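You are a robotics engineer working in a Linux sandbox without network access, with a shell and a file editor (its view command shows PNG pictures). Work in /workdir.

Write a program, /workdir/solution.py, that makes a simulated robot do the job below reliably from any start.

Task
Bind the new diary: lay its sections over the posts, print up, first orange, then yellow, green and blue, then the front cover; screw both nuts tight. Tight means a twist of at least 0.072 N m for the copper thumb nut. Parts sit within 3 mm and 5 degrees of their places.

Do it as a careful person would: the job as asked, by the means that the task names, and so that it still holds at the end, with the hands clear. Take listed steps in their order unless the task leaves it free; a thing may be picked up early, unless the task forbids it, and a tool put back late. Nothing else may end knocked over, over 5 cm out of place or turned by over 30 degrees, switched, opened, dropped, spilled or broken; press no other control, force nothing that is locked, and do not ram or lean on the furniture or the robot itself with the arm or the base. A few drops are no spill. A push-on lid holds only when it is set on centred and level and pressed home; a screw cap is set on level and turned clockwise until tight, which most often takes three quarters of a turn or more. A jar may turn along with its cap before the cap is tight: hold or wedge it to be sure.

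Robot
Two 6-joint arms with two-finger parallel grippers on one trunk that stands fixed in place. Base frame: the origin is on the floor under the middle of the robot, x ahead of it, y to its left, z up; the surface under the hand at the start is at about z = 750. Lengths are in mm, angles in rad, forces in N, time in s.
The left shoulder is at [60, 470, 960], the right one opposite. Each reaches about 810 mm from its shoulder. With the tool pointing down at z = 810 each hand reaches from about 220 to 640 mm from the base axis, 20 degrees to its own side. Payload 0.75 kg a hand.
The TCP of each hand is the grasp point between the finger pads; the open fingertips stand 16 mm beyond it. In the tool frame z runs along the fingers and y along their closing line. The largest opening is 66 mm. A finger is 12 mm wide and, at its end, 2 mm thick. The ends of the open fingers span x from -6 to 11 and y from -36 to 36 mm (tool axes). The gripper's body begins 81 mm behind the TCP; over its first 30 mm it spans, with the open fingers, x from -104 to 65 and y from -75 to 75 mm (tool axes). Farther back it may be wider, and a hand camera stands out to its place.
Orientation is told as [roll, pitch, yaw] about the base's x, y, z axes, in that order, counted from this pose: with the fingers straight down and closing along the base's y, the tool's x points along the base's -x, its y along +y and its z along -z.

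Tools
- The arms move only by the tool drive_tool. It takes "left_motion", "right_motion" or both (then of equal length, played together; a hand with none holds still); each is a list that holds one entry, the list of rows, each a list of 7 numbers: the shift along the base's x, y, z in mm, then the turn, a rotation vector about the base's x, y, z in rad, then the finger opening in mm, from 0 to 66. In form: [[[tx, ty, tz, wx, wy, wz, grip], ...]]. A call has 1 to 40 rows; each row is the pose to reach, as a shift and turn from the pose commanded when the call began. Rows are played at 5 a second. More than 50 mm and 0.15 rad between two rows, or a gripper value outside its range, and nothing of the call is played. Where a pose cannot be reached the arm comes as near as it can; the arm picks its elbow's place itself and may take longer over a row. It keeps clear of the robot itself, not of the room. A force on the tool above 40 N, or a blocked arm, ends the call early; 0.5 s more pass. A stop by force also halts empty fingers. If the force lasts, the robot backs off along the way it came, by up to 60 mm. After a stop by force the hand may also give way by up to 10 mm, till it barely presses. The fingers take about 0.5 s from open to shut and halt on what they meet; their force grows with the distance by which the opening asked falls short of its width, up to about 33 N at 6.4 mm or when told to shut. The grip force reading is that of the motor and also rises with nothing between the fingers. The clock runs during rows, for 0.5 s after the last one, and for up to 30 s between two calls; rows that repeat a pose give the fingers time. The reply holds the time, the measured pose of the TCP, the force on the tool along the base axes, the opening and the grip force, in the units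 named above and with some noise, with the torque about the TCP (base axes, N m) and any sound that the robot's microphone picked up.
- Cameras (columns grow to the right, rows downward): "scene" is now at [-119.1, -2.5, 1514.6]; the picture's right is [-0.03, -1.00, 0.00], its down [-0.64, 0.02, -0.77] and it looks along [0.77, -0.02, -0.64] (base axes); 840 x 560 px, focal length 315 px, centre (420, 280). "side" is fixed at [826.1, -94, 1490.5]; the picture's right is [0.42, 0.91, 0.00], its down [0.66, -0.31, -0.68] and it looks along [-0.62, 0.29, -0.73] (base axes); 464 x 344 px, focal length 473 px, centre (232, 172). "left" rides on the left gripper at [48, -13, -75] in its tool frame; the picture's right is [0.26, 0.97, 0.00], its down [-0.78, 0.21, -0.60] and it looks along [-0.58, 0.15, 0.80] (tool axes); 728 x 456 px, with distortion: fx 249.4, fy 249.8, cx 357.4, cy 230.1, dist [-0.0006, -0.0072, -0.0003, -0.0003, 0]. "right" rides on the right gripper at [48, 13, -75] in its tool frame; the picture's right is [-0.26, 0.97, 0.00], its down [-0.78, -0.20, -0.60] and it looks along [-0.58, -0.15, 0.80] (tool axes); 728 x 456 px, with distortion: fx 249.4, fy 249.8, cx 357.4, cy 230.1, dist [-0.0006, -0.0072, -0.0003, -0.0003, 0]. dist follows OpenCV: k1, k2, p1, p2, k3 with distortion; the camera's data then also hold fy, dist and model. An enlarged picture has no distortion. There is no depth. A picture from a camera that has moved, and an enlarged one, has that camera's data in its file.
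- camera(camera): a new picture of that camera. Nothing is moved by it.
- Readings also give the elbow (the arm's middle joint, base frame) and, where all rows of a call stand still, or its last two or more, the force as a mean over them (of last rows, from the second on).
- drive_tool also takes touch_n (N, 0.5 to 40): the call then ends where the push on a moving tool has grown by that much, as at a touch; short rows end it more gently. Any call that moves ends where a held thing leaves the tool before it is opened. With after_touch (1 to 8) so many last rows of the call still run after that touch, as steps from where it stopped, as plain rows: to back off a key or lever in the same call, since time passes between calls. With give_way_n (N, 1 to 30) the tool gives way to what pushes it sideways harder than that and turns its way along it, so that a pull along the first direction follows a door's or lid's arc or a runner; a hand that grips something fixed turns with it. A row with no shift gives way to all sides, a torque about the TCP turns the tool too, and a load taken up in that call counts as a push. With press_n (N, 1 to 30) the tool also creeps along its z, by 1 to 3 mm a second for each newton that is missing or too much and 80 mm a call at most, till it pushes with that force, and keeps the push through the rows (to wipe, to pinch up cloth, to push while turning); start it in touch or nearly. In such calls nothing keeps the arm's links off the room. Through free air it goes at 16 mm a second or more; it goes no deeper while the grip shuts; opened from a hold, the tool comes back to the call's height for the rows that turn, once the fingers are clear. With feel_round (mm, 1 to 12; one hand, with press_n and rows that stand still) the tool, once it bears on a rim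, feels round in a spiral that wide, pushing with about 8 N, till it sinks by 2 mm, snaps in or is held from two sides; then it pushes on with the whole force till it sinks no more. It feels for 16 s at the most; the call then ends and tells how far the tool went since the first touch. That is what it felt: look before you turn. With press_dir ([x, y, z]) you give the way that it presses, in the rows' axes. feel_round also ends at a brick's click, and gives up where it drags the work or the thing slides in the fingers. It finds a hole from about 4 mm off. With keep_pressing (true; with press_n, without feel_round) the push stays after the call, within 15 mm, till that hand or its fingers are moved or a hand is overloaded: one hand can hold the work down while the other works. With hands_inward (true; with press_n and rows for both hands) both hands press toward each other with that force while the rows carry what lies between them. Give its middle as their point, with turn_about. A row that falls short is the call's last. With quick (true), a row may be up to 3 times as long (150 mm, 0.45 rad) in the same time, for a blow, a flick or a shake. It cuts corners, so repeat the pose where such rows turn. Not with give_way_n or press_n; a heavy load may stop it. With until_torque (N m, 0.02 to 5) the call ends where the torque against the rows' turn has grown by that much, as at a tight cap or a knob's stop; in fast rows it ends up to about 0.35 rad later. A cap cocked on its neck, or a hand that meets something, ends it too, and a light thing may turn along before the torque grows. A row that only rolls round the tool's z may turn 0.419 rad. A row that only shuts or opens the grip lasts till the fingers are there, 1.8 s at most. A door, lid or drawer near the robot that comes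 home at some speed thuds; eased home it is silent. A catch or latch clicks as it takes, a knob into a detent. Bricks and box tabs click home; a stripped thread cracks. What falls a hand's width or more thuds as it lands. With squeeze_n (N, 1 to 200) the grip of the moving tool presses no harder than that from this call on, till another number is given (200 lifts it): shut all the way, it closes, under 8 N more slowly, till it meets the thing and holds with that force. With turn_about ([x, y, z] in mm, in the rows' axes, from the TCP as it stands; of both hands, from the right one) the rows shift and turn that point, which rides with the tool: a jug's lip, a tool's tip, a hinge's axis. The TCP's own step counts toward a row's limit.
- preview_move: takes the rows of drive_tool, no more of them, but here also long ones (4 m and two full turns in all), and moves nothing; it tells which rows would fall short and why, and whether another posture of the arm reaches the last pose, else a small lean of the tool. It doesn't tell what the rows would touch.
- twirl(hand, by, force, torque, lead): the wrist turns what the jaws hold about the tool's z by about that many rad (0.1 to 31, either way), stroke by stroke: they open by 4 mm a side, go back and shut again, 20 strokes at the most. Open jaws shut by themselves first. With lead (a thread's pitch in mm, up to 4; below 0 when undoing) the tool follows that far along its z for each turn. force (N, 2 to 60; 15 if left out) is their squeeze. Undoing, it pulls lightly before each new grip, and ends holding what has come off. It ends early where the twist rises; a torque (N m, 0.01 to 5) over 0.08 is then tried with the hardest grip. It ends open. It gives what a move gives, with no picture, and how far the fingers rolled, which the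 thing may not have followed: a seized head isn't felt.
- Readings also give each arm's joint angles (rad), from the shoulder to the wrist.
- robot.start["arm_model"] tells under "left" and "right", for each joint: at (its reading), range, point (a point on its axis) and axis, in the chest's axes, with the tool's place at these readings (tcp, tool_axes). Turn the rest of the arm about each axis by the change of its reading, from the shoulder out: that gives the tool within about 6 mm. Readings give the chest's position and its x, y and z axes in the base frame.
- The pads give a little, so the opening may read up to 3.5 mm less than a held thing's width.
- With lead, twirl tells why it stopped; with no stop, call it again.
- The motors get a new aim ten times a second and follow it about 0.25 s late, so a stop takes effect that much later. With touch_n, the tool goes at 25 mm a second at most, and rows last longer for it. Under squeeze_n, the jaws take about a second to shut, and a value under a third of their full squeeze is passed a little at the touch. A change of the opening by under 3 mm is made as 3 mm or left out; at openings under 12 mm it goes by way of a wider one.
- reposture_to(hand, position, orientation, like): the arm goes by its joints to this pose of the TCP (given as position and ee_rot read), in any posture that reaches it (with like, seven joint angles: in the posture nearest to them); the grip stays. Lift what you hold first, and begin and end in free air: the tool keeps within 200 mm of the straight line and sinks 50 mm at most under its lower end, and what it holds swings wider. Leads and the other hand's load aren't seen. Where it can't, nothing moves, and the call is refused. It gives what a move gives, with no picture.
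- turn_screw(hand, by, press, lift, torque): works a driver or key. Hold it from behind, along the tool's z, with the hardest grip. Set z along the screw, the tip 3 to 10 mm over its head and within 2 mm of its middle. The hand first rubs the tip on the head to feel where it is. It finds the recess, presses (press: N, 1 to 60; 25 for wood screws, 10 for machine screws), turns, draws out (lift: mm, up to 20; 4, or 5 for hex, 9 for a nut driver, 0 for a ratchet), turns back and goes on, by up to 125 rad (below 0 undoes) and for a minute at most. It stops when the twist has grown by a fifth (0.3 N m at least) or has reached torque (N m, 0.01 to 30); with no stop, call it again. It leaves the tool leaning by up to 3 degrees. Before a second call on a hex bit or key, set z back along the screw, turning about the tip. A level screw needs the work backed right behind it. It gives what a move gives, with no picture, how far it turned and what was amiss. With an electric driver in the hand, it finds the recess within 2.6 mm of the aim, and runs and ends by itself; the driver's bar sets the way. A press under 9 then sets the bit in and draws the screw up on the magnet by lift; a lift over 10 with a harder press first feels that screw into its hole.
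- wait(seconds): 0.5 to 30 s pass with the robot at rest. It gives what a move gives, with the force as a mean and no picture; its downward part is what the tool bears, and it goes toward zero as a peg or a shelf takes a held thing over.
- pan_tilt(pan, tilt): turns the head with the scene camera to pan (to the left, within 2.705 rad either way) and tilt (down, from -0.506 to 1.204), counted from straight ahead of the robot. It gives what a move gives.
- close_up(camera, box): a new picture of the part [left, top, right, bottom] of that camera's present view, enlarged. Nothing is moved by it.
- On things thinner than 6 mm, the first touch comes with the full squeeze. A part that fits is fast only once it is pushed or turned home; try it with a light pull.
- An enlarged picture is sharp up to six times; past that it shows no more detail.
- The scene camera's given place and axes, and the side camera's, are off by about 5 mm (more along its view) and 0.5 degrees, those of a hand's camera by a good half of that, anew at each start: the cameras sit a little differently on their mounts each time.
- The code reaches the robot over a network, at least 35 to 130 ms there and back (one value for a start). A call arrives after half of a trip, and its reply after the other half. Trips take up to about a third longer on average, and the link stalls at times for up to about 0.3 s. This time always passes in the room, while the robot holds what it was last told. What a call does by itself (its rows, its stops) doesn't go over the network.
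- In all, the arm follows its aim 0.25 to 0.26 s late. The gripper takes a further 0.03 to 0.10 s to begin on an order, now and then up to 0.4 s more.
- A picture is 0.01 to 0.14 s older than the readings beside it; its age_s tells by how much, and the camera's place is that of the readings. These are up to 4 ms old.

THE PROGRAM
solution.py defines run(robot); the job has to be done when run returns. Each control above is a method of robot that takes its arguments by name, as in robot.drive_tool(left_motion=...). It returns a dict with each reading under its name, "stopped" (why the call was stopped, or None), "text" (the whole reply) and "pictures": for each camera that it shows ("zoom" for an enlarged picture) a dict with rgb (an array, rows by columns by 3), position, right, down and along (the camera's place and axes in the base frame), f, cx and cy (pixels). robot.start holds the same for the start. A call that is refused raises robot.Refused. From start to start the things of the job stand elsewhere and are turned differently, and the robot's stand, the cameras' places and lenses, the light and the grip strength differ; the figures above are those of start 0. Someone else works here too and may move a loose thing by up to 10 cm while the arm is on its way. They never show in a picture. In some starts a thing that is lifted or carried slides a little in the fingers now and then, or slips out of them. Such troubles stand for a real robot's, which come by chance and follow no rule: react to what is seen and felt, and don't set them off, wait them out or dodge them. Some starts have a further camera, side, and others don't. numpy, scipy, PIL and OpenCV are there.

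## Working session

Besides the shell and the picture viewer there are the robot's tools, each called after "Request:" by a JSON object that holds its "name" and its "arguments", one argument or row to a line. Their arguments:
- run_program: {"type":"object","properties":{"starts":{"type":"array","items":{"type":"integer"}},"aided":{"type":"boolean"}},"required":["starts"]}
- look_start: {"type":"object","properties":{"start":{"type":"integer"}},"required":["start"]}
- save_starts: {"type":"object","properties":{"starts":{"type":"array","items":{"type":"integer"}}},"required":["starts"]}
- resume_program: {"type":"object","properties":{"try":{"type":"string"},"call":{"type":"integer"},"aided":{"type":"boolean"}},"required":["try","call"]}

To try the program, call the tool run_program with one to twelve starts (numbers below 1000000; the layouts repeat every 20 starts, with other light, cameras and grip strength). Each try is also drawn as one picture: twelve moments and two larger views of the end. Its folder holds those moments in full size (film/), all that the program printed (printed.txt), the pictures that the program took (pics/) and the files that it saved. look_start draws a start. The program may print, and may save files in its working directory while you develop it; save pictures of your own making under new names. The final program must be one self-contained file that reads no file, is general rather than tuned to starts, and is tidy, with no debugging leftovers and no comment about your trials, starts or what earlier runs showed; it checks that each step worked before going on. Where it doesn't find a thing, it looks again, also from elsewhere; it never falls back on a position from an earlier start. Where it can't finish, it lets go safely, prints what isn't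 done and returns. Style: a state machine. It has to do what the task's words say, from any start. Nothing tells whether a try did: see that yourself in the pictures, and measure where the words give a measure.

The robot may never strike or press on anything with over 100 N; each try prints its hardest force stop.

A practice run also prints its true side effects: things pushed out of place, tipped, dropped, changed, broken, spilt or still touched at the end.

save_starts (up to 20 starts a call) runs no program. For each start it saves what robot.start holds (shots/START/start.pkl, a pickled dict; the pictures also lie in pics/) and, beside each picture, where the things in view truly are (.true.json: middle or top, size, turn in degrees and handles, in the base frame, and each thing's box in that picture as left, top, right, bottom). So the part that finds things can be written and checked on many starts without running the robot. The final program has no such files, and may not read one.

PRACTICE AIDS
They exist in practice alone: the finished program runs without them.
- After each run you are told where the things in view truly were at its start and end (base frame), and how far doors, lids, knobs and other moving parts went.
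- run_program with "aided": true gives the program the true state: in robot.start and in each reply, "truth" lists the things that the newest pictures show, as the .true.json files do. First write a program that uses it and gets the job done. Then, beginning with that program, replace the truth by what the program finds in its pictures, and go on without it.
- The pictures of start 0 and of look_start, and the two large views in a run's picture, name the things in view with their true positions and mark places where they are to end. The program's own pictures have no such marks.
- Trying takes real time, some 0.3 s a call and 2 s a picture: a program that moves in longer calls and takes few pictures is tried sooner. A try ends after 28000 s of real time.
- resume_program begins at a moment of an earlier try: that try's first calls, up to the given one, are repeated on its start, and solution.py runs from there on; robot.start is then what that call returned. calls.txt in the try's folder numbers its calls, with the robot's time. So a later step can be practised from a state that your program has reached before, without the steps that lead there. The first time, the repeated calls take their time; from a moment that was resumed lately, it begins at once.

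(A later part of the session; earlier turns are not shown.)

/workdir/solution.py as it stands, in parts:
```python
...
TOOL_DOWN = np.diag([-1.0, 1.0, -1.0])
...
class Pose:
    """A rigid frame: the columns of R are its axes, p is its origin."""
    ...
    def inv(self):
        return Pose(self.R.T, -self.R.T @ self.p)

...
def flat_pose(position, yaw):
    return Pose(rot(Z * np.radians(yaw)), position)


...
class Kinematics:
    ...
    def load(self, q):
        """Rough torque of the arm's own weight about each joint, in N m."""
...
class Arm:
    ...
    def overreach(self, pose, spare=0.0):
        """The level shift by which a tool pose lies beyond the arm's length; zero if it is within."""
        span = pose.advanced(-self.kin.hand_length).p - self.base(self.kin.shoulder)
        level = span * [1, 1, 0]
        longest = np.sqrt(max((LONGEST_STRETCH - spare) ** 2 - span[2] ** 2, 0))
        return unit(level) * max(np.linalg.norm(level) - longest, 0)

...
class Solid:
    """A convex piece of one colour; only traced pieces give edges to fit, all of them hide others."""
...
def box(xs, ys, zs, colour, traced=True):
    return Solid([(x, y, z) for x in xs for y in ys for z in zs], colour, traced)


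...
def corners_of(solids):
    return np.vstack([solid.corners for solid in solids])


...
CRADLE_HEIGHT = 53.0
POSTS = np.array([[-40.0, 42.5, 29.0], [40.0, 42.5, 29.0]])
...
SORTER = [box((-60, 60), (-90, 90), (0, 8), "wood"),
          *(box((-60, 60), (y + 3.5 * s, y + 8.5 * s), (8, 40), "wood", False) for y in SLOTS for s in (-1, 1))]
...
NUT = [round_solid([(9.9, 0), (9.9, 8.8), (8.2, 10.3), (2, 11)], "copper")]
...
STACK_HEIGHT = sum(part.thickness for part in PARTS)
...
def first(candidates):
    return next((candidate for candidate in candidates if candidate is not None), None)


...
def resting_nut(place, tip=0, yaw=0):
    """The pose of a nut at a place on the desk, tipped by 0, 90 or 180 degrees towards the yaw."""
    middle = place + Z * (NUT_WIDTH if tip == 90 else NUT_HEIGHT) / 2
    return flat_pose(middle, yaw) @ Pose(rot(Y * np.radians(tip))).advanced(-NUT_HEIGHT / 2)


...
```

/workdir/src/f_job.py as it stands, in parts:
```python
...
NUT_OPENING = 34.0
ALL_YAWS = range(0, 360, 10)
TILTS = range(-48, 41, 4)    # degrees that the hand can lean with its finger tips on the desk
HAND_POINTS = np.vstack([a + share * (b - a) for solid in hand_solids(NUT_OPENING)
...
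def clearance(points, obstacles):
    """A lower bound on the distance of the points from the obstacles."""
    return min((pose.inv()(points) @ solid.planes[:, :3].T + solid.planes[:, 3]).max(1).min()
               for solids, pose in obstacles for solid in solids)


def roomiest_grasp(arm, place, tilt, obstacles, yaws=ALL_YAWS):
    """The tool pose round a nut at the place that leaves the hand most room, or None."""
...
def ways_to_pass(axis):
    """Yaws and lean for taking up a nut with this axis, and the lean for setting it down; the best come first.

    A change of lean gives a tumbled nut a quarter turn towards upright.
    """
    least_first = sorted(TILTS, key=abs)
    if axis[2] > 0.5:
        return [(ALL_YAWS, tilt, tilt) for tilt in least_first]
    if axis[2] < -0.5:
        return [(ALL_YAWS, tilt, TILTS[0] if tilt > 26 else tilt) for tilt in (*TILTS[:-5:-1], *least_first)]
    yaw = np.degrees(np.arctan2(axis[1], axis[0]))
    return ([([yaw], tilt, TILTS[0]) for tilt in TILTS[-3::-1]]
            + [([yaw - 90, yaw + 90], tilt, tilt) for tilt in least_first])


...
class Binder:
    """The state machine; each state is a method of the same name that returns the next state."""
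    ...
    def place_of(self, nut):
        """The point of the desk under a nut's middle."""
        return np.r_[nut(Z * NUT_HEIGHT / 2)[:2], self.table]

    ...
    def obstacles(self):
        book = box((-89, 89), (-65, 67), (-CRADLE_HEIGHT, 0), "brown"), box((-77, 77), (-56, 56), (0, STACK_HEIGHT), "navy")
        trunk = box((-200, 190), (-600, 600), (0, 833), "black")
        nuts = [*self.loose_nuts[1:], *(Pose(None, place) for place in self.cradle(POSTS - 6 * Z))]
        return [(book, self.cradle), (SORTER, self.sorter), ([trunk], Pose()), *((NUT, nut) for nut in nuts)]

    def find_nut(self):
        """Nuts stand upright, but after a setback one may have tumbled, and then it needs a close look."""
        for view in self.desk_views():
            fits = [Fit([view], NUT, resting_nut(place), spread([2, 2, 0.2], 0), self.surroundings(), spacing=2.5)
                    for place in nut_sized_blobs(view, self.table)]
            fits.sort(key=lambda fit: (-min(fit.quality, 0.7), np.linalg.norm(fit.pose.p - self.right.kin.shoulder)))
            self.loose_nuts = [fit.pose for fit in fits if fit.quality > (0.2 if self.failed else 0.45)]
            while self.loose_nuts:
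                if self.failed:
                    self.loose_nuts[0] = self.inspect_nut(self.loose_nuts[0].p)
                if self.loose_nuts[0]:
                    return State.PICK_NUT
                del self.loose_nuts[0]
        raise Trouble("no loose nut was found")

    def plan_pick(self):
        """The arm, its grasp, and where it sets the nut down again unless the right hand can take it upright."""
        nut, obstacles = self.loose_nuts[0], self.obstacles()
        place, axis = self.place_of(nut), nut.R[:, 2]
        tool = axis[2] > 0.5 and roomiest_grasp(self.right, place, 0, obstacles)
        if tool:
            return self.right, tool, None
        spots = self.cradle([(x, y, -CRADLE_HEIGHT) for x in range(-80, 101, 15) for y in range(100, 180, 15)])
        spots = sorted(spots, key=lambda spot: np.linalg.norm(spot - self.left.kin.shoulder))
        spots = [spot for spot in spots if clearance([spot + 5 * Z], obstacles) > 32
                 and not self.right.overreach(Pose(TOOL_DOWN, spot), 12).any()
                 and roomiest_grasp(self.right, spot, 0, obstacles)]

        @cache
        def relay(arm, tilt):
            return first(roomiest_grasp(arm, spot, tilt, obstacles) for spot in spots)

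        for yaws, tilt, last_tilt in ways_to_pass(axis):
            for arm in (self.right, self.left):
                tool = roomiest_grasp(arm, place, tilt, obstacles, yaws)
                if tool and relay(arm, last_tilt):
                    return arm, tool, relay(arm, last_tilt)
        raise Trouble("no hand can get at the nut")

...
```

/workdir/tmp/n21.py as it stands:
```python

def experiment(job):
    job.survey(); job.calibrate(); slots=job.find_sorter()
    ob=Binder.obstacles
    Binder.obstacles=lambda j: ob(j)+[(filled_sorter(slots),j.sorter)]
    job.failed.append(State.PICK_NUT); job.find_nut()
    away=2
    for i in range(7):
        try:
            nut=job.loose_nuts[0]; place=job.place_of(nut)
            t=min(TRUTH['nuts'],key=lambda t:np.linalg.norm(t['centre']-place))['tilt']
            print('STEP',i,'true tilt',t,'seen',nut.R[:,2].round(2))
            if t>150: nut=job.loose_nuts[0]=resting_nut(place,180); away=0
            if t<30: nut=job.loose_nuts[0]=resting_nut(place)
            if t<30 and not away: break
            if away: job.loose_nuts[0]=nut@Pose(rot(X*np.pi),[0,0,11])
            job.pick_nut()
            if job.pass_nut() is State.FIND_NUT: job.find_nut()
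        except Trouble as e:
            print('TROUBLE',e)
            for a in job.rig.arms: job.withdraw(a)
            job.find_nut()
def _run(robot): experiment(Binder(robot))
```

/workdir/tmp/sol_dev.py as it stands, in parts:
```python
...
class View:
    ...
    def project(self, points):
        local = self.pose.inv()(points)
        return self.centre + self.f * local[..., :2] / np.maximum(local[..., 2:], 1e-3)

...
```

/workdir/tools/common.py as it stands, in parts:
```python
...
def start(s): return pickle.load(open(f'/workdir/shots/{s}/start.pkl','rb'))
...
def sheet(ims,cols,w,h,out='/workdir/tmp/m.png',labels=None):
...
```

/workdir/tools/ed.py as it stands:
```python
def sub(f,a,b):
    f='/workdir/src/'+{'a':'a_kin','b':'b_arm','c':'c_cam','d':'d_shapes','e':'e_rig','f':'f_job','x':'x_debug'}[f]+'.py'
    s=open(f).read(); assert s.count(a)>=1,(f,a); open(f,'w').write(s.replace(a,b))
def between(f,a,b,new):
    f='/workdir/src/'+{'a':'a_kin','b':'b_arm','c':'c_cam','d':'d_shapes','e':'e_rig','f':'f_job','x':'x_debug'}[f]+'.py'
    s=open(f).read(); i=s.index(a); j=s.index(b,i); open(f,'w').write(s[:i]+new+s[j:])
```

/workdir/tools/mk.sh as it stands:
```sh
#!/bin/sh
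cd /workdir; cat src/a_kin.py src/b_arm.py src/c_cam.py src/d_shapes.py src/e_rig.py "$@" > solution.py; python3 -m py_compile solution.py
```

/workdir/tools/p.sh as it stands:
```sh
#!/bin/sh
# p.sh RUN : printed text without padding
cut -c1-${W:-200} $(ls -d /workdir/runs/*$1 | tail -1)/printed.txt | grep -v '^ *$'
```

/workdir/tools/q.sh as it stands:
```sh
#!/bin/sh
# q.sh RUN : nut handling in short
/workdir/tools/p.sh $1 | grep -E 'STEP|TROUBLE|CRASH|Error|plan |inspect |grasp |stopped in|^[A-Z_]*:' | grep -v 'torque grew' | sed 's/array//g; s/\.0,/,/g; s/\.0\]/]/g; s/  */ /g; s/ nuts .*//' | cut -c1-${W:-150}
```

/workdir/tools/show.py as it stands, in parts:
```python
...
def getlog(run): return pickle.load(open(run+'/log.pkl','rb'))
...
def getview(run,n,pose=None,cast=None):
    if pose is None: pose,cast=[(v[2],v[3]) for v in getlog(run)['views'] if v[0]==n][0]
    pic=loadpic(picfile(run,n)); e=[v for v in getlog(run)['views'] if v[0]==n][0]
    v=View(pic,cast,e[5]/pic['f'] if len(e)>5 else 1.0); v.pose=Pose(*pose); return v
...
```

```bash
cd /workdir && PYTHONPATH=tools python3 - <<'E'
from ed import *
between('f','        spots = self.cradle([(x, y, -CRADLE_HEIGHT)','        for yaws, tilt, last_tilt','''        spots = [spot for spot in self.cradle(RELAY_SPOTS) if clearance([spot + 5 * Z], obstacles) > 32
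                 and not self.right.overreach(Pose(TOOL_DOWN, spot), 12).any()
                 and roomiest_grasp(self.right, spot, 0, obstacles)]

        @cache
        def relay(arm, tilt):
            return first(roomiest_grasp(arm, spot, tilt, obstacles)
                         for spot in sorted(spots, key=lambda spot: np.linalg.norm(spot - arm.kin.shoulder)))

''')
sub('f','''ALL_YAWS = range(0, 360, 10)
''','''RELAY_SPOTS = [*((x, y, -CRADLE_HEIGHT) for x in range(-80, 101, 15) for y in range(100, 180, 15)),
               *((x, -160, -CRADLE_HEIGHT) for x in (10, 35, 60))]
ALL_YAWS = range(0, 360, 10)
''')
sub('f','''[([yaw - 90, yaw + 90], tilt, tilt) for''','''[(yaw + np.array([0, 180, -90, 90]), tilt, tilt) for''')
between('f','        book = box((-89, 89)','    def find_nut','''        book = [box((-89, 89), (-65, 67), (-CRADLE_HEIGHT, 0), "brown"),
                box((-77, 77), (-56, 56), (0, STACK_HEIGHT), "navy")]
        trunk = box((-200, 190), (-600, 600), (0, 833), "black")
        nuts = [*self.loose_nuts[1:], *(Pose(None, place) for place in self.cradle(POSTS - 6 * Z))]
        return [(book, self.cradle), ([Solid(corners_of(SORTER), "wood")], self.sorter), ([trunk], Pose()),
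                *((NUT, nut) for nut in nuts)]

''')
E
sed -i 's/\[(filled_sorter(slots),j.sorter)\]/[([Solid(corners_of(filled_sorter(slots)),"wood")],j.sorter)]/' tmp/n21.py; tools/mk.sh src/f_job.py; cat > tmp/t30.py <<'E'
import sys,pickle,time; sys.path.insert(0,'/workdir')
from solution import *
np.set_printoptions(precision=1,suppress=True)
class R: start=pickle.load(open('/workdir/shots/0/start.pkl','rb'))
rng=np.random.default_rng(0)
for c in [(405,-47),(380,-82),(455,-247),(405,-197),(415,-80),(355,-147),(355,-47),(305,-147),(455,-147)]:
  for tip in (90,180):
    j=Binder(R); j.cradle=flat_pose([*c,803],0); j.sorter=flat_pose([c[0],c[1]+262,750],0)
    nut=resting_nut(np.array([c[0]+rng.uniform(-100,130),c[1]+rng.uniform(85,150),750]),tip,rng.uniform(0,360)); out=[]; t=time.time()
    for i in range(6):
        j.loose_nuts=[nut]
        try: arm,tool,relay=j.plan_pick()
        except Trouble as e: out.append(str(e)); break
        if not relay: out.append('OK'); break
        n=relay@tool.inv()@nut; a=n.R[:,2]; ti=np.degrees(np.arccos(np.clip(a[2],-1,1)))
        out.append('%s%d@%s'%(arm.side[0],ti,(n.p-j.cradle.p)[:2].round()))
        nut=resting_nut(j.place_of(n),0 if ti<60 else 90 if ti<110 else 180,np.degrees(np.arctan2(a[1],a[0])))
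    print(c,tip,out,'%.1fs'%(time.time()-t))
E
timeout 500 python3 tmp/t30.py; tools/mk.sh src/f_job.py src/x_debug.py tmp/n21.py
```

```text
(405, -47) 90 ['no hand can get at the nut'] 0.4s
(405, -47) 180 ['r180@[  10. -160.]', 'r92@[   6. -161.]', 'r10@[   5. -161.]', 'OK'] 1.3s
(380, -82) 90 ['r18@[   8. -166.]', 'OK'] 1.5s
(380, -82) 180 ['l92@[-55. 130.]', 'l17@[-56. 130.]', 'OK'] 2.8s
(455, -247) 90 ['no hand can get at the nut'] 2.0s
(455, -247) 180 ['r92@[   7. -163.]', 'r22@[   5. -164.]', 'OK'] 4.2s
(405, -197) 90 ['r30@[   6. -167.]', 'OK'] 2.3s
(405, -197) 180 ['r92@[   8. -164.]', 'r34@[   6. -167.]', 'OK'] 4.6s
(415, -80) 90 ['l42@[-86. 120.]', 'OK'] 0.6s
(415, -80) 180 ['l92@[-83. 118.]', 'r38@[   6. -168.]', 'OK'] 1.2s
(355, -147) 90 ['r33@[   9. -168.]', 'OK'] 2.4s
(355, -147) 180 ['l104@[-25. 131.]', 'r22@[   9. -167.]', 'OK'] 5.0s
(355, -47) 90 ['l90@[-75. 114.]', 'r38@[   8. -169.]', 'OK'] 1.5s
(355, -47) 180 ['l179@[-80. 115.]', 'r180@[  10. -160.]', 'r92@[   9. -164.]', 'r34@[   9. -168.]', 'OK'] 3.4s
(305, -147) 90 ['r18@[  11. -166.]', 'OK'] 2.3s
(305, -147) 180 ['r92@[  11. -164.]', 'r34@[  11. -168.]', 'OK'] 4.5s
(455, -147) 90 ['r38@[   4. -167.]', 'OK'] 1.2s
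(455, -147) 180 ['r92@[   7. -163.]', 'r34@[   5. -166.]', 'OK'] 2.4s
```

```bash
cd /workdir && PYTHONPATH=tools python3 - <<'E'
from ed import *
between('f','    return ([([yaw], tilt, TILTS[0])','def unstrained','''    crosswise = [yaw + quarter + slack for quarter in range(0, 360, 90) for slack in (0, -15, 15)]
    return [([yaw], tilt, TILTS[0]) for tilt in TILTS[-3::-1]] + [(crosswise, tilt, tilt) for tilt in least_first]


''')
E
tools/mk.sh src/f_job.py src/x_debug.py tmp/n21.py
```

```text
(no output)
```

Request:
{"name": "run_program", "arguments": {
  "starts": [130,138,153,169],
  "aided": true
}}

```text
start 130: the program ran to its end; ended at 502 s after 244 calls; force stops 0; side effects: none; picture: runs/044_start130/film.png
truly, at the start (base frame, mm): orange diary section middle [324.0, 89.0, 810.0], turned -88.0 degrees; yellow diary section middle [319.0, 203.0, 810.0], turned -88.0 degrees; green diary section middle [325.0, 51.0, 810.0], turned -88.0 degrees; blue diary section middle [320.0, 165.0, 810.0], turned -88.0 degrees; front cover middle [322.0, 127.0, 812.0], turned 92.0 degrees; copper thumb nut middle [461.0, -18.0, 755.0], turned 153.0 degrees; copper thumb nut middle [276.0, -29.0, 755.0], turned 149.0 degrees; letter sorter middle [322.0, 127.0, 770.0], turned -88.0 degrees; back cover middle [355.0, -147.0, 816.0], turned -90.0 degrees; red travel brush middle [327.0, 398.0, 811.0], turned -90.0 degrees; blue travel brush middle [383.0, 398.0, 811.0], turned -90.0 degrees; binding cradle middle [355.0, -146.0, 776.0], turned -90.0 degrees; ink pad lid middle [534.0, 150.0, 765.0], turned to -0.0 degrees (shut 0.0, open 175.0); ink pad middle [535.0, 150.0, 756.0], turned -90.0 degrees; brush holder middle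 [355.0, 398.0, 753.0], turned -90.0 degrees; water pot lid middle [470.0, 388.0, 745.0], turned -90.0 degrees
truly, at the end (base frame, mm): orange diary section middle [324.0, 89.0, 810.0], turned -88.0 degrees; yellow diary section middle [319.0, 203.0, 810.0], turned -88.0 degrees; green diary section middle [325.0, 51.0, 810.0], turned -88.0 degrees; blue diary section middle [320.0, 165.0, 810.0], turned -88.0 degrees; front cover middle [322.0, 127.0, 812.0], turned 92.0 degrees; copper thumb nut middle [461.0, -18.0, 755.0], turned 153.0 degrees; copper thumb nut middle [365.0, -318.0, 755.0], turned -26.0 degrees; back cover middle [355.0, -147.0, 816.0], turned -90.0 degrees; red travel brush middle [327.0, 398.0, 811.0], turned -90.0 degrees; binding cradle middle [355.0, -146.0, 776.0], turned -90.0 degrees; pencil middle [505.0, -420.0, 754.0], turned -87.0 degrees; january card middle [524.0, -205.0, 750.0], turned -98.0 degrees; blue travel brush middle [383.0, 398.0, 811.0], turned -90.0 degrees; brush holder middle [355.0, 398.0, 753.0], turned -90.0 degrees; mixing dish middle [335.0, 503.0, 748.0], turned -90.0 degrees; eraser middle [615.0, -425.0, 756.0], turned -42.0 degrees
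truly, parts that move: ink pad lid turns from 0 (shut) to 175 (open) degrees: -0 at the start, -0 to -0 on the way, -0 at the end; paint tin lid turns from 0 (shut) to 115 (open) degrees: -0 at the start, -0 to -0 on the way, -0 at the end

start 138: the program ran to its end; ended at 505 s after 247 calls; force stops 0; side effects: none; picture: runs/044_start138/film.png
truly, at the start (base frame, mm): orange diary section middle [384.0, 78.0, 810.0], turned -82.0 degrees; yellow diary section middle [368.0, 191.0, 810.0], turned -82.0 degrees; green diary section middle [390.0, 41.0, 810.0], turned -82.0 degrees; blue diary section middle [374.0, 153.0, 810.0], turned -82.0 degrees; front cover middle [379.0, 116.0, 812.0], turned 98.0 degrees; copper thumb nut middle [333.0, -32.0, 755.0], turned -79.0 degrees; copper thumb nut middle [427.0, -31.0, 755.0], turned 4.0 degrees; back cover middle [355.0, -147.0, 816.0], turned -90.0 degrees; binding cradle middle [355.0, -146.0, 776.0], turned -90.0 degrees; letter sorter middle [379.0, 116.0, 770.0], turned -82.0 degrees; ink pad lid middle [534.0, 150.0, 765.0], turned to -0.0 degrees (shut 0.0, open 175.0); red travel brush middle [327.0, 398.0, 811.0], turned -90.0 degrees; blue travel brush middle [383.0, 398.0, 811.0], turned -90.0 degrees; ink pad middle [535.0, 150.0, 756.0], turned -90.0 degrees; swatch card middle [532.0, -75.0, 750.0], turned -79.0 degrees; january card middle [524.0, -205.0, 750.0], turned -98.0 degrees
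truly, at the end (base frame, mm): orange diary section middle [384.0, 78.0, 810.0], turned -82.0 degrees; yellow diary section middle [368.0, 191.0, 810.0], turned -82.0 degrees; green diary section middle [390.0, 41.0, 810.0], turned -82.0 degrees; blue diary section middle [374.0, 153.0, 810.0], turned -82.0 degrees; front cover middle [379.0, 116.0, 812.0], turned 98.0 degrees; copper thumb nut middle [364.0, -311.0, 755.0], turned 95.0 degrees; copper thumb nut middle [427.0, -31.0, 755.0], turned 4.0 degrees; back cover middle [355.0, -147.0, 816.0], turned -90.0 degrees; red travel brush middle [327.0, 398.0, 811.0], turned -90.0 degrees; binding cradle middle [355.0, -146.0, 776.0], turned -90.0 degrees; pencil middle [505.0, -420.0, 754.0], turned -87.0 degrees; january card middle [524.0, -205.0, 750.0], turned -98.0 degrees; blue travel brush middle [383.0, 398.0, 811.0], turned -90.0 degrees; brush holder middle [355.0, 398.0, 753.0], turned -90.0 degrees; mixing dish middle [335.0, 503.0, 748.0], turned -90.0 degrees; eraser middle [615.0, -425.0, 756.0], turned -42.0 degrees
truly, parts that move: ink pad lid turns from 0 (shut) to 175 (open) degrees: -0 at the start, -0 to -0 on the way, -0 at the end; paint tin lid turns from 0 (shut) to 115 (open) degrees: -0 at the start, -0 to -0 on the way, -0 at the end

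start 153: the program ran to its end; ended at 435 s after 208 calls; force stops 1, the hardest at 42 N; side effects: bind nut0 is still touched; picture: runs/044_start153/film.png
truly, at the start (base frame, mm): orange diary section middle [383.0, 14.0, 810.0], turned -89.0 degrees; yellow diary section middle [382.0, 128.0, 810.0], turned -89.0 degrees; green diary section middle [383.0, -24.0, 810.0], turned -89.0 degrees; blue diary section middle [382.0, 90.0, 810.0], turned -89.0 degrees; front cover middle [383.0, 52.0, 812.0], turned 91.0 degrees; copper thumb nut middle [352.0, -91.0, 755.0], turned 148.0 degrees; copper thumb nut middle [263.0, 81.0, 755.0], turned 116.0 degrees; back cover middle [355.0, -197.0, 816.0], turned -90.0 degrees; binding cradle middle [355.0, -196.0, 776.0], turned -90.0 degrees; letter sorter middle [383.0, 52.0, 770.0], turned -89.0 degrees; red travel brush middle [327.0, 348.0, 811.0], turned -90.0 degrees; swatch card middle [532.0, -125.0, 750.0], turned -79.0 degrees; january card middle [524.0, -255.0, 750.0], turned -98.0 degrees; blue travel brush middle [383.0, 348.0, 811.0], turned -90.0 degrees; rubber stamp middle [560.0, -10.0, 781.0], turned -59.0 degrees; brush holder middle [355.0, 348.0, 753.0], turned -90.0 degrees
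truly, at the end (base frame, mm): orange diary section middle [383.0, 14.0, 810.0], turned -89.0 degrees; yellow diary section middle [382.0, 128.0, 810.0], turned -89.0 degrees; green diary section middle [383.0, -24.0, 810.0], turned -89.0 degrees; blue diary section middle [382.0, 90.0, 810.0], turned -89.0 degrees; front cover middle [383.0, 52.0, 812.0], turned 91.0 degrees; copper thumb nut middle [368.0, -368.0, 901.0], turned -114.0 degrees; copper thumb nut middle [263.0, 81.0, 755.0], turned 116.0 degrees; back cover middle [355.0, -197.0, 816.0], turned -90.0 degrees; pencil middle [505.0, -470.0, 754.0], turned -87.0 degrees; binding cradle middle [355.0, -196.0, 776.0], turned -90.0 degrees; red travel brush middle [327.0, 348.0, 811.0], turned -90.0 degrees; january card middle [524.0, -255.0, 750.0], turned -98.0 degrees; blue travel brush middle [383.0, 348.0, 811.0], turned -90.0 degrees; mixing dish middle [335.0, 453.0, 748.0], turned -90.0 degrees; brush holder middle [355.0, 348.0, 753.0], turned -90.0 degrees; eraser middle [615.0, -475.0, 756.0], turned -42.0 degrees
truly, parts that move: ink pad lid turns from 0 (shut) to 175 (open) degrees: -0 at the start, -0 to -0 on the way, -0 at the end; paint tin lid turns from 0 (shut) to 115 (open) degrees: -0 at the start, -0 to -0 on the way, -0 at the end

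start 169: the program ran to its end; ended at 373 s after 183 calls; force stops 0; side effects: none; picture: runs/044_start169/film.png
truly, at the start (base frame, mm): orange diary section middle [406.0, 71.0, 810.0], turned -93.0 degrees; yellow diary section middle [411.0, 185.0, 810.0], turned -93.0 degrees; green diary section middle [404.0, 33.0, 810.0], turned -93.0 degrees; blue diary section middle [409.0, 147.0, 810.0], turned -93.0 degrees; front cover middle [407.0, 109.0, 812.0], turned 87.0 degrees; copper thumb nut middle [287.0, -124.0, 755.0], turned -159.0 degrees; copper thumb nut middle [538.0, 35.0, 755.0], turned 110.0 degrees; back cover middle [405.0, -147.0, 816.0], turned -90.0 degrees; binding cradle middle [405.0, -146.0, 776.0], turned -90.0 degrees; letter sorter middle [407.0, 109.0, 770.0], turned -93.0 degrees; red travel brush middle [377.0, 398.0, 811.0], turned -90.0 degrees; blue travel brush middle [433.0, 398.0, 811.0], turned -90.0 degrees; swatch card middle [582.0, -75.0, 750.0], turned -79.0 degrees; ink pad lid middle [584.0, 150.0, 765.0], turned to -0.0 degrees (shut 0.0, open 175.0); january card middle [574.0, -205.0, 750.0], turned -98.0 degrees; ink pad middle [585.0, 150.0, 756.0], turned -90.0 degrees
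truly, at the end (base frame, mm): orange diary section middle [406.0, 71.0, 810.0], turned -93.0 degrees; yellow diary section middle [411.0, 185.0, 810.0], turned -93.0 degrees; green diary section middle [404.0, 33.0, 810.0], turned -93.0 degrees; blue diary section middle [409.0, 147.0, 810.0], turned -93.0 degrees; front cover middle [407.0, 109.0, 812.0], turned 87.0 degrees; copper thumb nut middle [407.0, -316.0, 755.0], turned 5.0 degrees; copper thumb nut middle [538.0, 35.0, 755.0], turned 110.0 degrees; back cover middle [405.0, -147.0, 816.0], turned -90.0 degrees; binding cradle middle [405.0, -146.0, 776.0], turned -90.0 degrees; pencil middle [555.0, -420.0, 754.0], turned -87.0 degrees; red travel brush middle [377.0, 398.0, 811.0], turned -90.0 degrees; january card middle [574.0, -205.0, 750.0], turned -98.0 degrees; blue travel brush middle [433.0, 398.0, 811.0], turned -90.0 degrees; brush holder middle [405.0, 398.0, 753.0], turned -90.0 degrees; mixing dish middle [385.0, 503.0, 748.0], turned -90.0 degrees; eraser middle [665.0, -425.0, 756.0], turned -42.0 degrees
truly, parts that move: ink pad lid turns from 0 (shut) to 175 (open) degrees: -0 at the start, -0 to -0 on the way, -0 at the end; paint tin lid turns from 0 (shut) to 115 (open) degrees: -0 at the start, -0 to -0 on the way, -0 at the end
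```

```bash
cd /workdir; for s in 130 138 153 169; do echo "# $s"; W=110 tools/q.sh 044_start$s | grep -v 'grasp\|inspect'; done; tools/p.sh 044_start153 | tail -22 | cut -c1-200; cat > tmp/t31.py <<'E'
import sys,re; sys.path.insert(0,'/workdir/tools')
from show import *
def samples(pat='04[34]_*'):
    for run in sorted(glob.glob('/workdir/runs/'+pat)):
        log=getlog(run)
        for l in open(run+'/printed.txt'):
            m=re.match(r' +\[(\d+)\] inspect',l)
            if not m: continue
            n=int(m[1]); e=[v for v in log['views'] if v[0]==n]
            if not e: continue
            v=getview(run,n); t=min(e[0][4]['nuts'],key=lambda t:np.linalg.norm(v.project(np.array(t['centre']))-v.size/2))
            yield run[-12:],n,v,t
if __name__=='__main__':
    ims=[];lab=[]
    for r,n,v,t in samples('044_*'):
        c=v.project(np.array(t['centre'])).astype(int); ims.append(np.ascontiguousarray(v.rgb[c[1]-45:c[1]+45,c[0]-45:c[0]+45])); lab.append('%s %d t%d'%(r[-3:],n,t['tilt']))
    sheet([cv2.resize(i,None,fx=2,fy=2) for i in ims],8,180,180,labels=lab)
E
python3 tmp/t31.py
```

```text
# 130
STEP 0 true tilt 0 seen [-0. -0. 1.]
 [50] plan right [276. -26.3 765.9] [ 0. 0. -1.] [ 363.9 -305.6 765.9]
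STEP 1 true tilt 0 seen [-0. -0. 1.]
 [90] plan right [ 356.2 -312.9 765.4] [ 0.41 0.49 -0.77] [ 365.4 -314.1 768. ]
STEP 2 true tilt 90 seen [ 0.15 -0.99 0. ]
 [130] plan right [ 364.5 -300.9 766.4] [ 0.02 -0.14 -0.99] [ 365.4 -314.1 768. ]
STEP 3 true tilt 152 seen [ 0. 0. -1.]
 [168] plan right [ 358.2 -318.6 765.4] [ 0.41 0.49 -0.77] [ 365.4 -314.1 768. ]
STEP 4 true tilt 90 seen [-0.18 0.98 0. ]
 [209] plan right [ 364. -301.1 766.4] [ 0.02 -0.14 -0.99] [ 365.4 -314.1 768. ]
STEP 5 true tilt 0 seen [-0. 0. 1.]
# 138
STEP 0 true tilt 0 seen [0. 0. 1.]
 [49] plan right [326.6 -31.7 768.3] [ 0.63 -0.11 -0.77] [ 359.7 -314.2 768.3]
STEP 1 true tilt 0 seen [ 0. -0. 1.]
 [86] plan right [ 356.9 -315.5 765.1] [ 0.41 0.49 -0.77] [ 361.4 -317.1 767.7]
STEP 2 true tilt 90 seen [-0.19 -0.98 -0. ]
 [133] plan right [ 356.1 -303.6 766.1] [-0.03 -0.14 -0.99] [ 361.4 -317.1 767.7]
STEP 3 true tilt 180 seen [ 0. 0. -1.]
 [172] plan right [ 353.3 -325.3 765.1] [ 0.41 0.49 -0.77] [ 361.4 -317.1 767.7]
STEP 4 true tilt 90 seen [ 0.17 0.99 -0. ]
 [214] plan right [ 376.3 -307.8 766.1] [-0.02 -0.14 -0.99] [ 361.4 -317.1 767.7]
STEP 5 true tilt 0 seen [-0. -0. 1.]
# 153
STEP 0 true tilt 0 seen [ 0. -0. 1.]
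 [49] plan right [351.5 -95.2 767.1] [ 0. 0.14 -0.99] [ 367.2 -357.5 767.1]
STEP 1 true tilt 0 seen [-0. -0. 1.]
 [85] plan right [ 358.5 -364.9 766.1] [ 0.41 0.49 -0.77] [ 361.8 -366. 768.7]
 [105] drive_tool: ['stops so far: 1, the hardest at 42 N', 'stopped in row 4 (right hand): the force on the
TROUBLE the right arm was stopped: stopped in row 4 (right hand): the force on the tool passed its limit at 42
STEP 2 true tilt 0 seen [-0. -0. 1.]
 [115] plan right [ 358.6 -364.9 766.1] [ 0.41 0.49 -0.77] [ 361.8 -366. 768.7]
STEP 3 true tilt 90 seen [-0.18 -0.98 -0. ]
 [155] plan right [ 366.5 -354.2 767.1] [-0.02 -0.14 -0.99] [ 361.8 -366. 768.7]
STEP 4 true tilt 147 seen [ 0. 0. -1.]
 [191] plan right [ 363.8 -369. 766.6] [ 0. 0. -1.] None
CRASH Traceback (most recent call last):
TypeError: unsupported operand type(s) for @: 'NoneType' and 'Pose'
# 169
STEP 0 true tilt 0 seen [ 0. -0. 1.]
 [48] plan right [ 286.5 -121.8 766.1] [ 0. 0. -1.] [ 414.7 -304.6 766.1]
 [63] drive_tool: ['stopped in row 3 (right hand): the held thing left the tool; the commanded pose is now t
TROUBLE the right arm was stopped: stopped in row 3 (right hand): the held thing left the tool; the commanded 
STEP 1 true tilt 180 seen [ 0. 0. -1.]
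 [72] plan right [ 290.4 -117.6 766.1] [ 0. 0. -1.] [ 414.7 -304.6 766.1]
STEP 2 true tilt 178 seen [ 0. 0. -1.]
 [108] plan right [ 407.1 -306.1 765.5] [ 0.63 0.11 -0.77] [ 410.4 -312.1 768.2]
STEP 3 true tilt 90 seen [0.51 0.86 0. ]
 [148] plan right [ 416.8 -302.5 766.6] [-0.07 -0.12 -0.99] [ 410.4 -312.1 768.2]
STEP 4 true tilt 0 seen [-0. 0. 1.]
   [206] drive_tool: ['stops so far: 1, the hardest at 42 N'] None
   [206] grasp right 18.8 32.6
   [207] drive_tool: ['stops so far: 1, the hardest at 42 N'] None
   [208] drive_tool: ['stops so far: 1, the hardest at 42 N'] None
== [208] pass_nut t=435
CRASH Traceback (most recent call last):
  File "solution.py", line 1795, in run
    try: _run(robot)
         ~~~~^^^^^^^
  File "solution.py", line 1822, in _run
    def _run(robot): experiment(Binder(robot))
                     ~~~~~~~~~~^^^^^^^^^^^^^^^
  File "solution.py", line 1817, in experiment
    if job.pass_nut() is State.FIND_NUT: job.find_nut()
       ~~~~~~~~~~~~^^
  File "solution.py", line 1783, in g
    return f(self)
  File "solution.py", line 1511, in pass_nut
    axis = (self.relay @ self.held).R[:, 2]
            ~~~~~~~~~~~^~~~~~~~~~~
TypeError: unsupported operand type(s) for @: 'NoneType' and 'Pose'
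   memory 249 cpu 34 real 304
```

View /workdir/tmp/m.png

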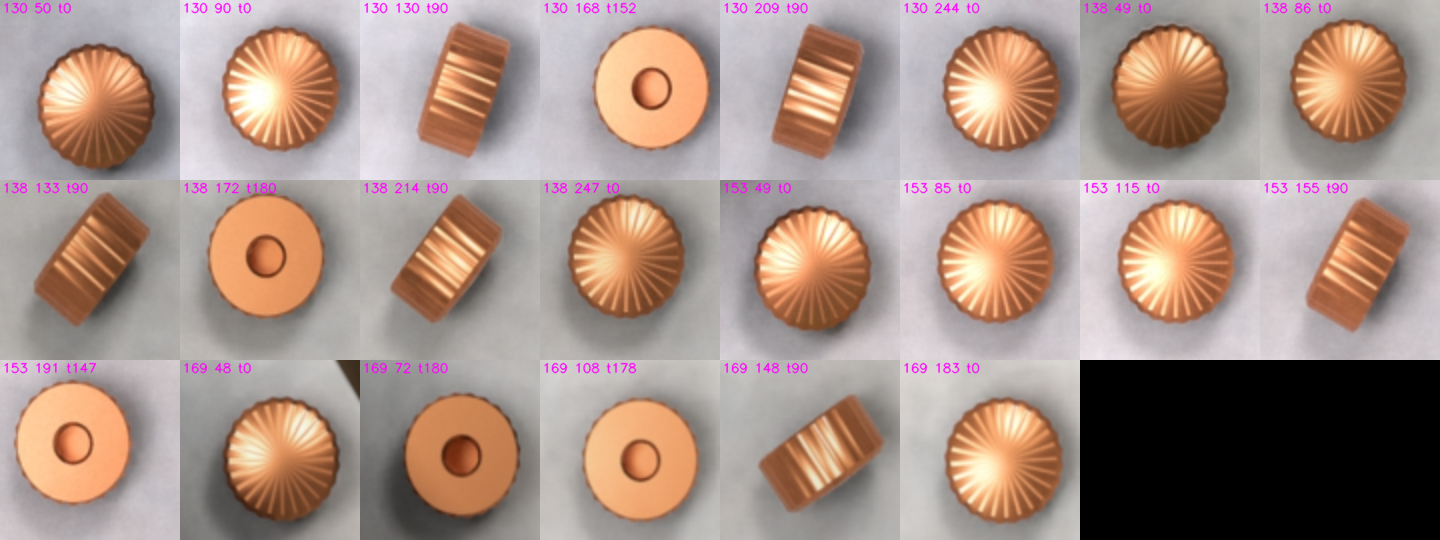

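```bash
cd /workdir && ls && wc -l src/*.py && ls -d */ | head -50 && cat tools/mk.sh && ls tries 2>/dev/null | tail
```

```text
__pycache__
pics
runs
shots
solution.py
src
start0
tmp
tools
  132 src/a_kin.py
  270 src/b_arm.py
  272 src/c_cam.py
   85 src/d_shapes.py
  232 src/e_rig.py
  689 src/f_job.py
  119 src/x_debug.py
   15 src/x_util.py
 1814 total
__pycache__/
pics/
runs/
shots/
src/
start0/
tmp/
tools/
#!/bin/sh
cd /workdir; cat src/a_kin.py src/b_arm.py src/c_cam.py src/d_shapes.py src/e_rig.py "$@" > solution.py; python3 -m py_compile solution.py
```

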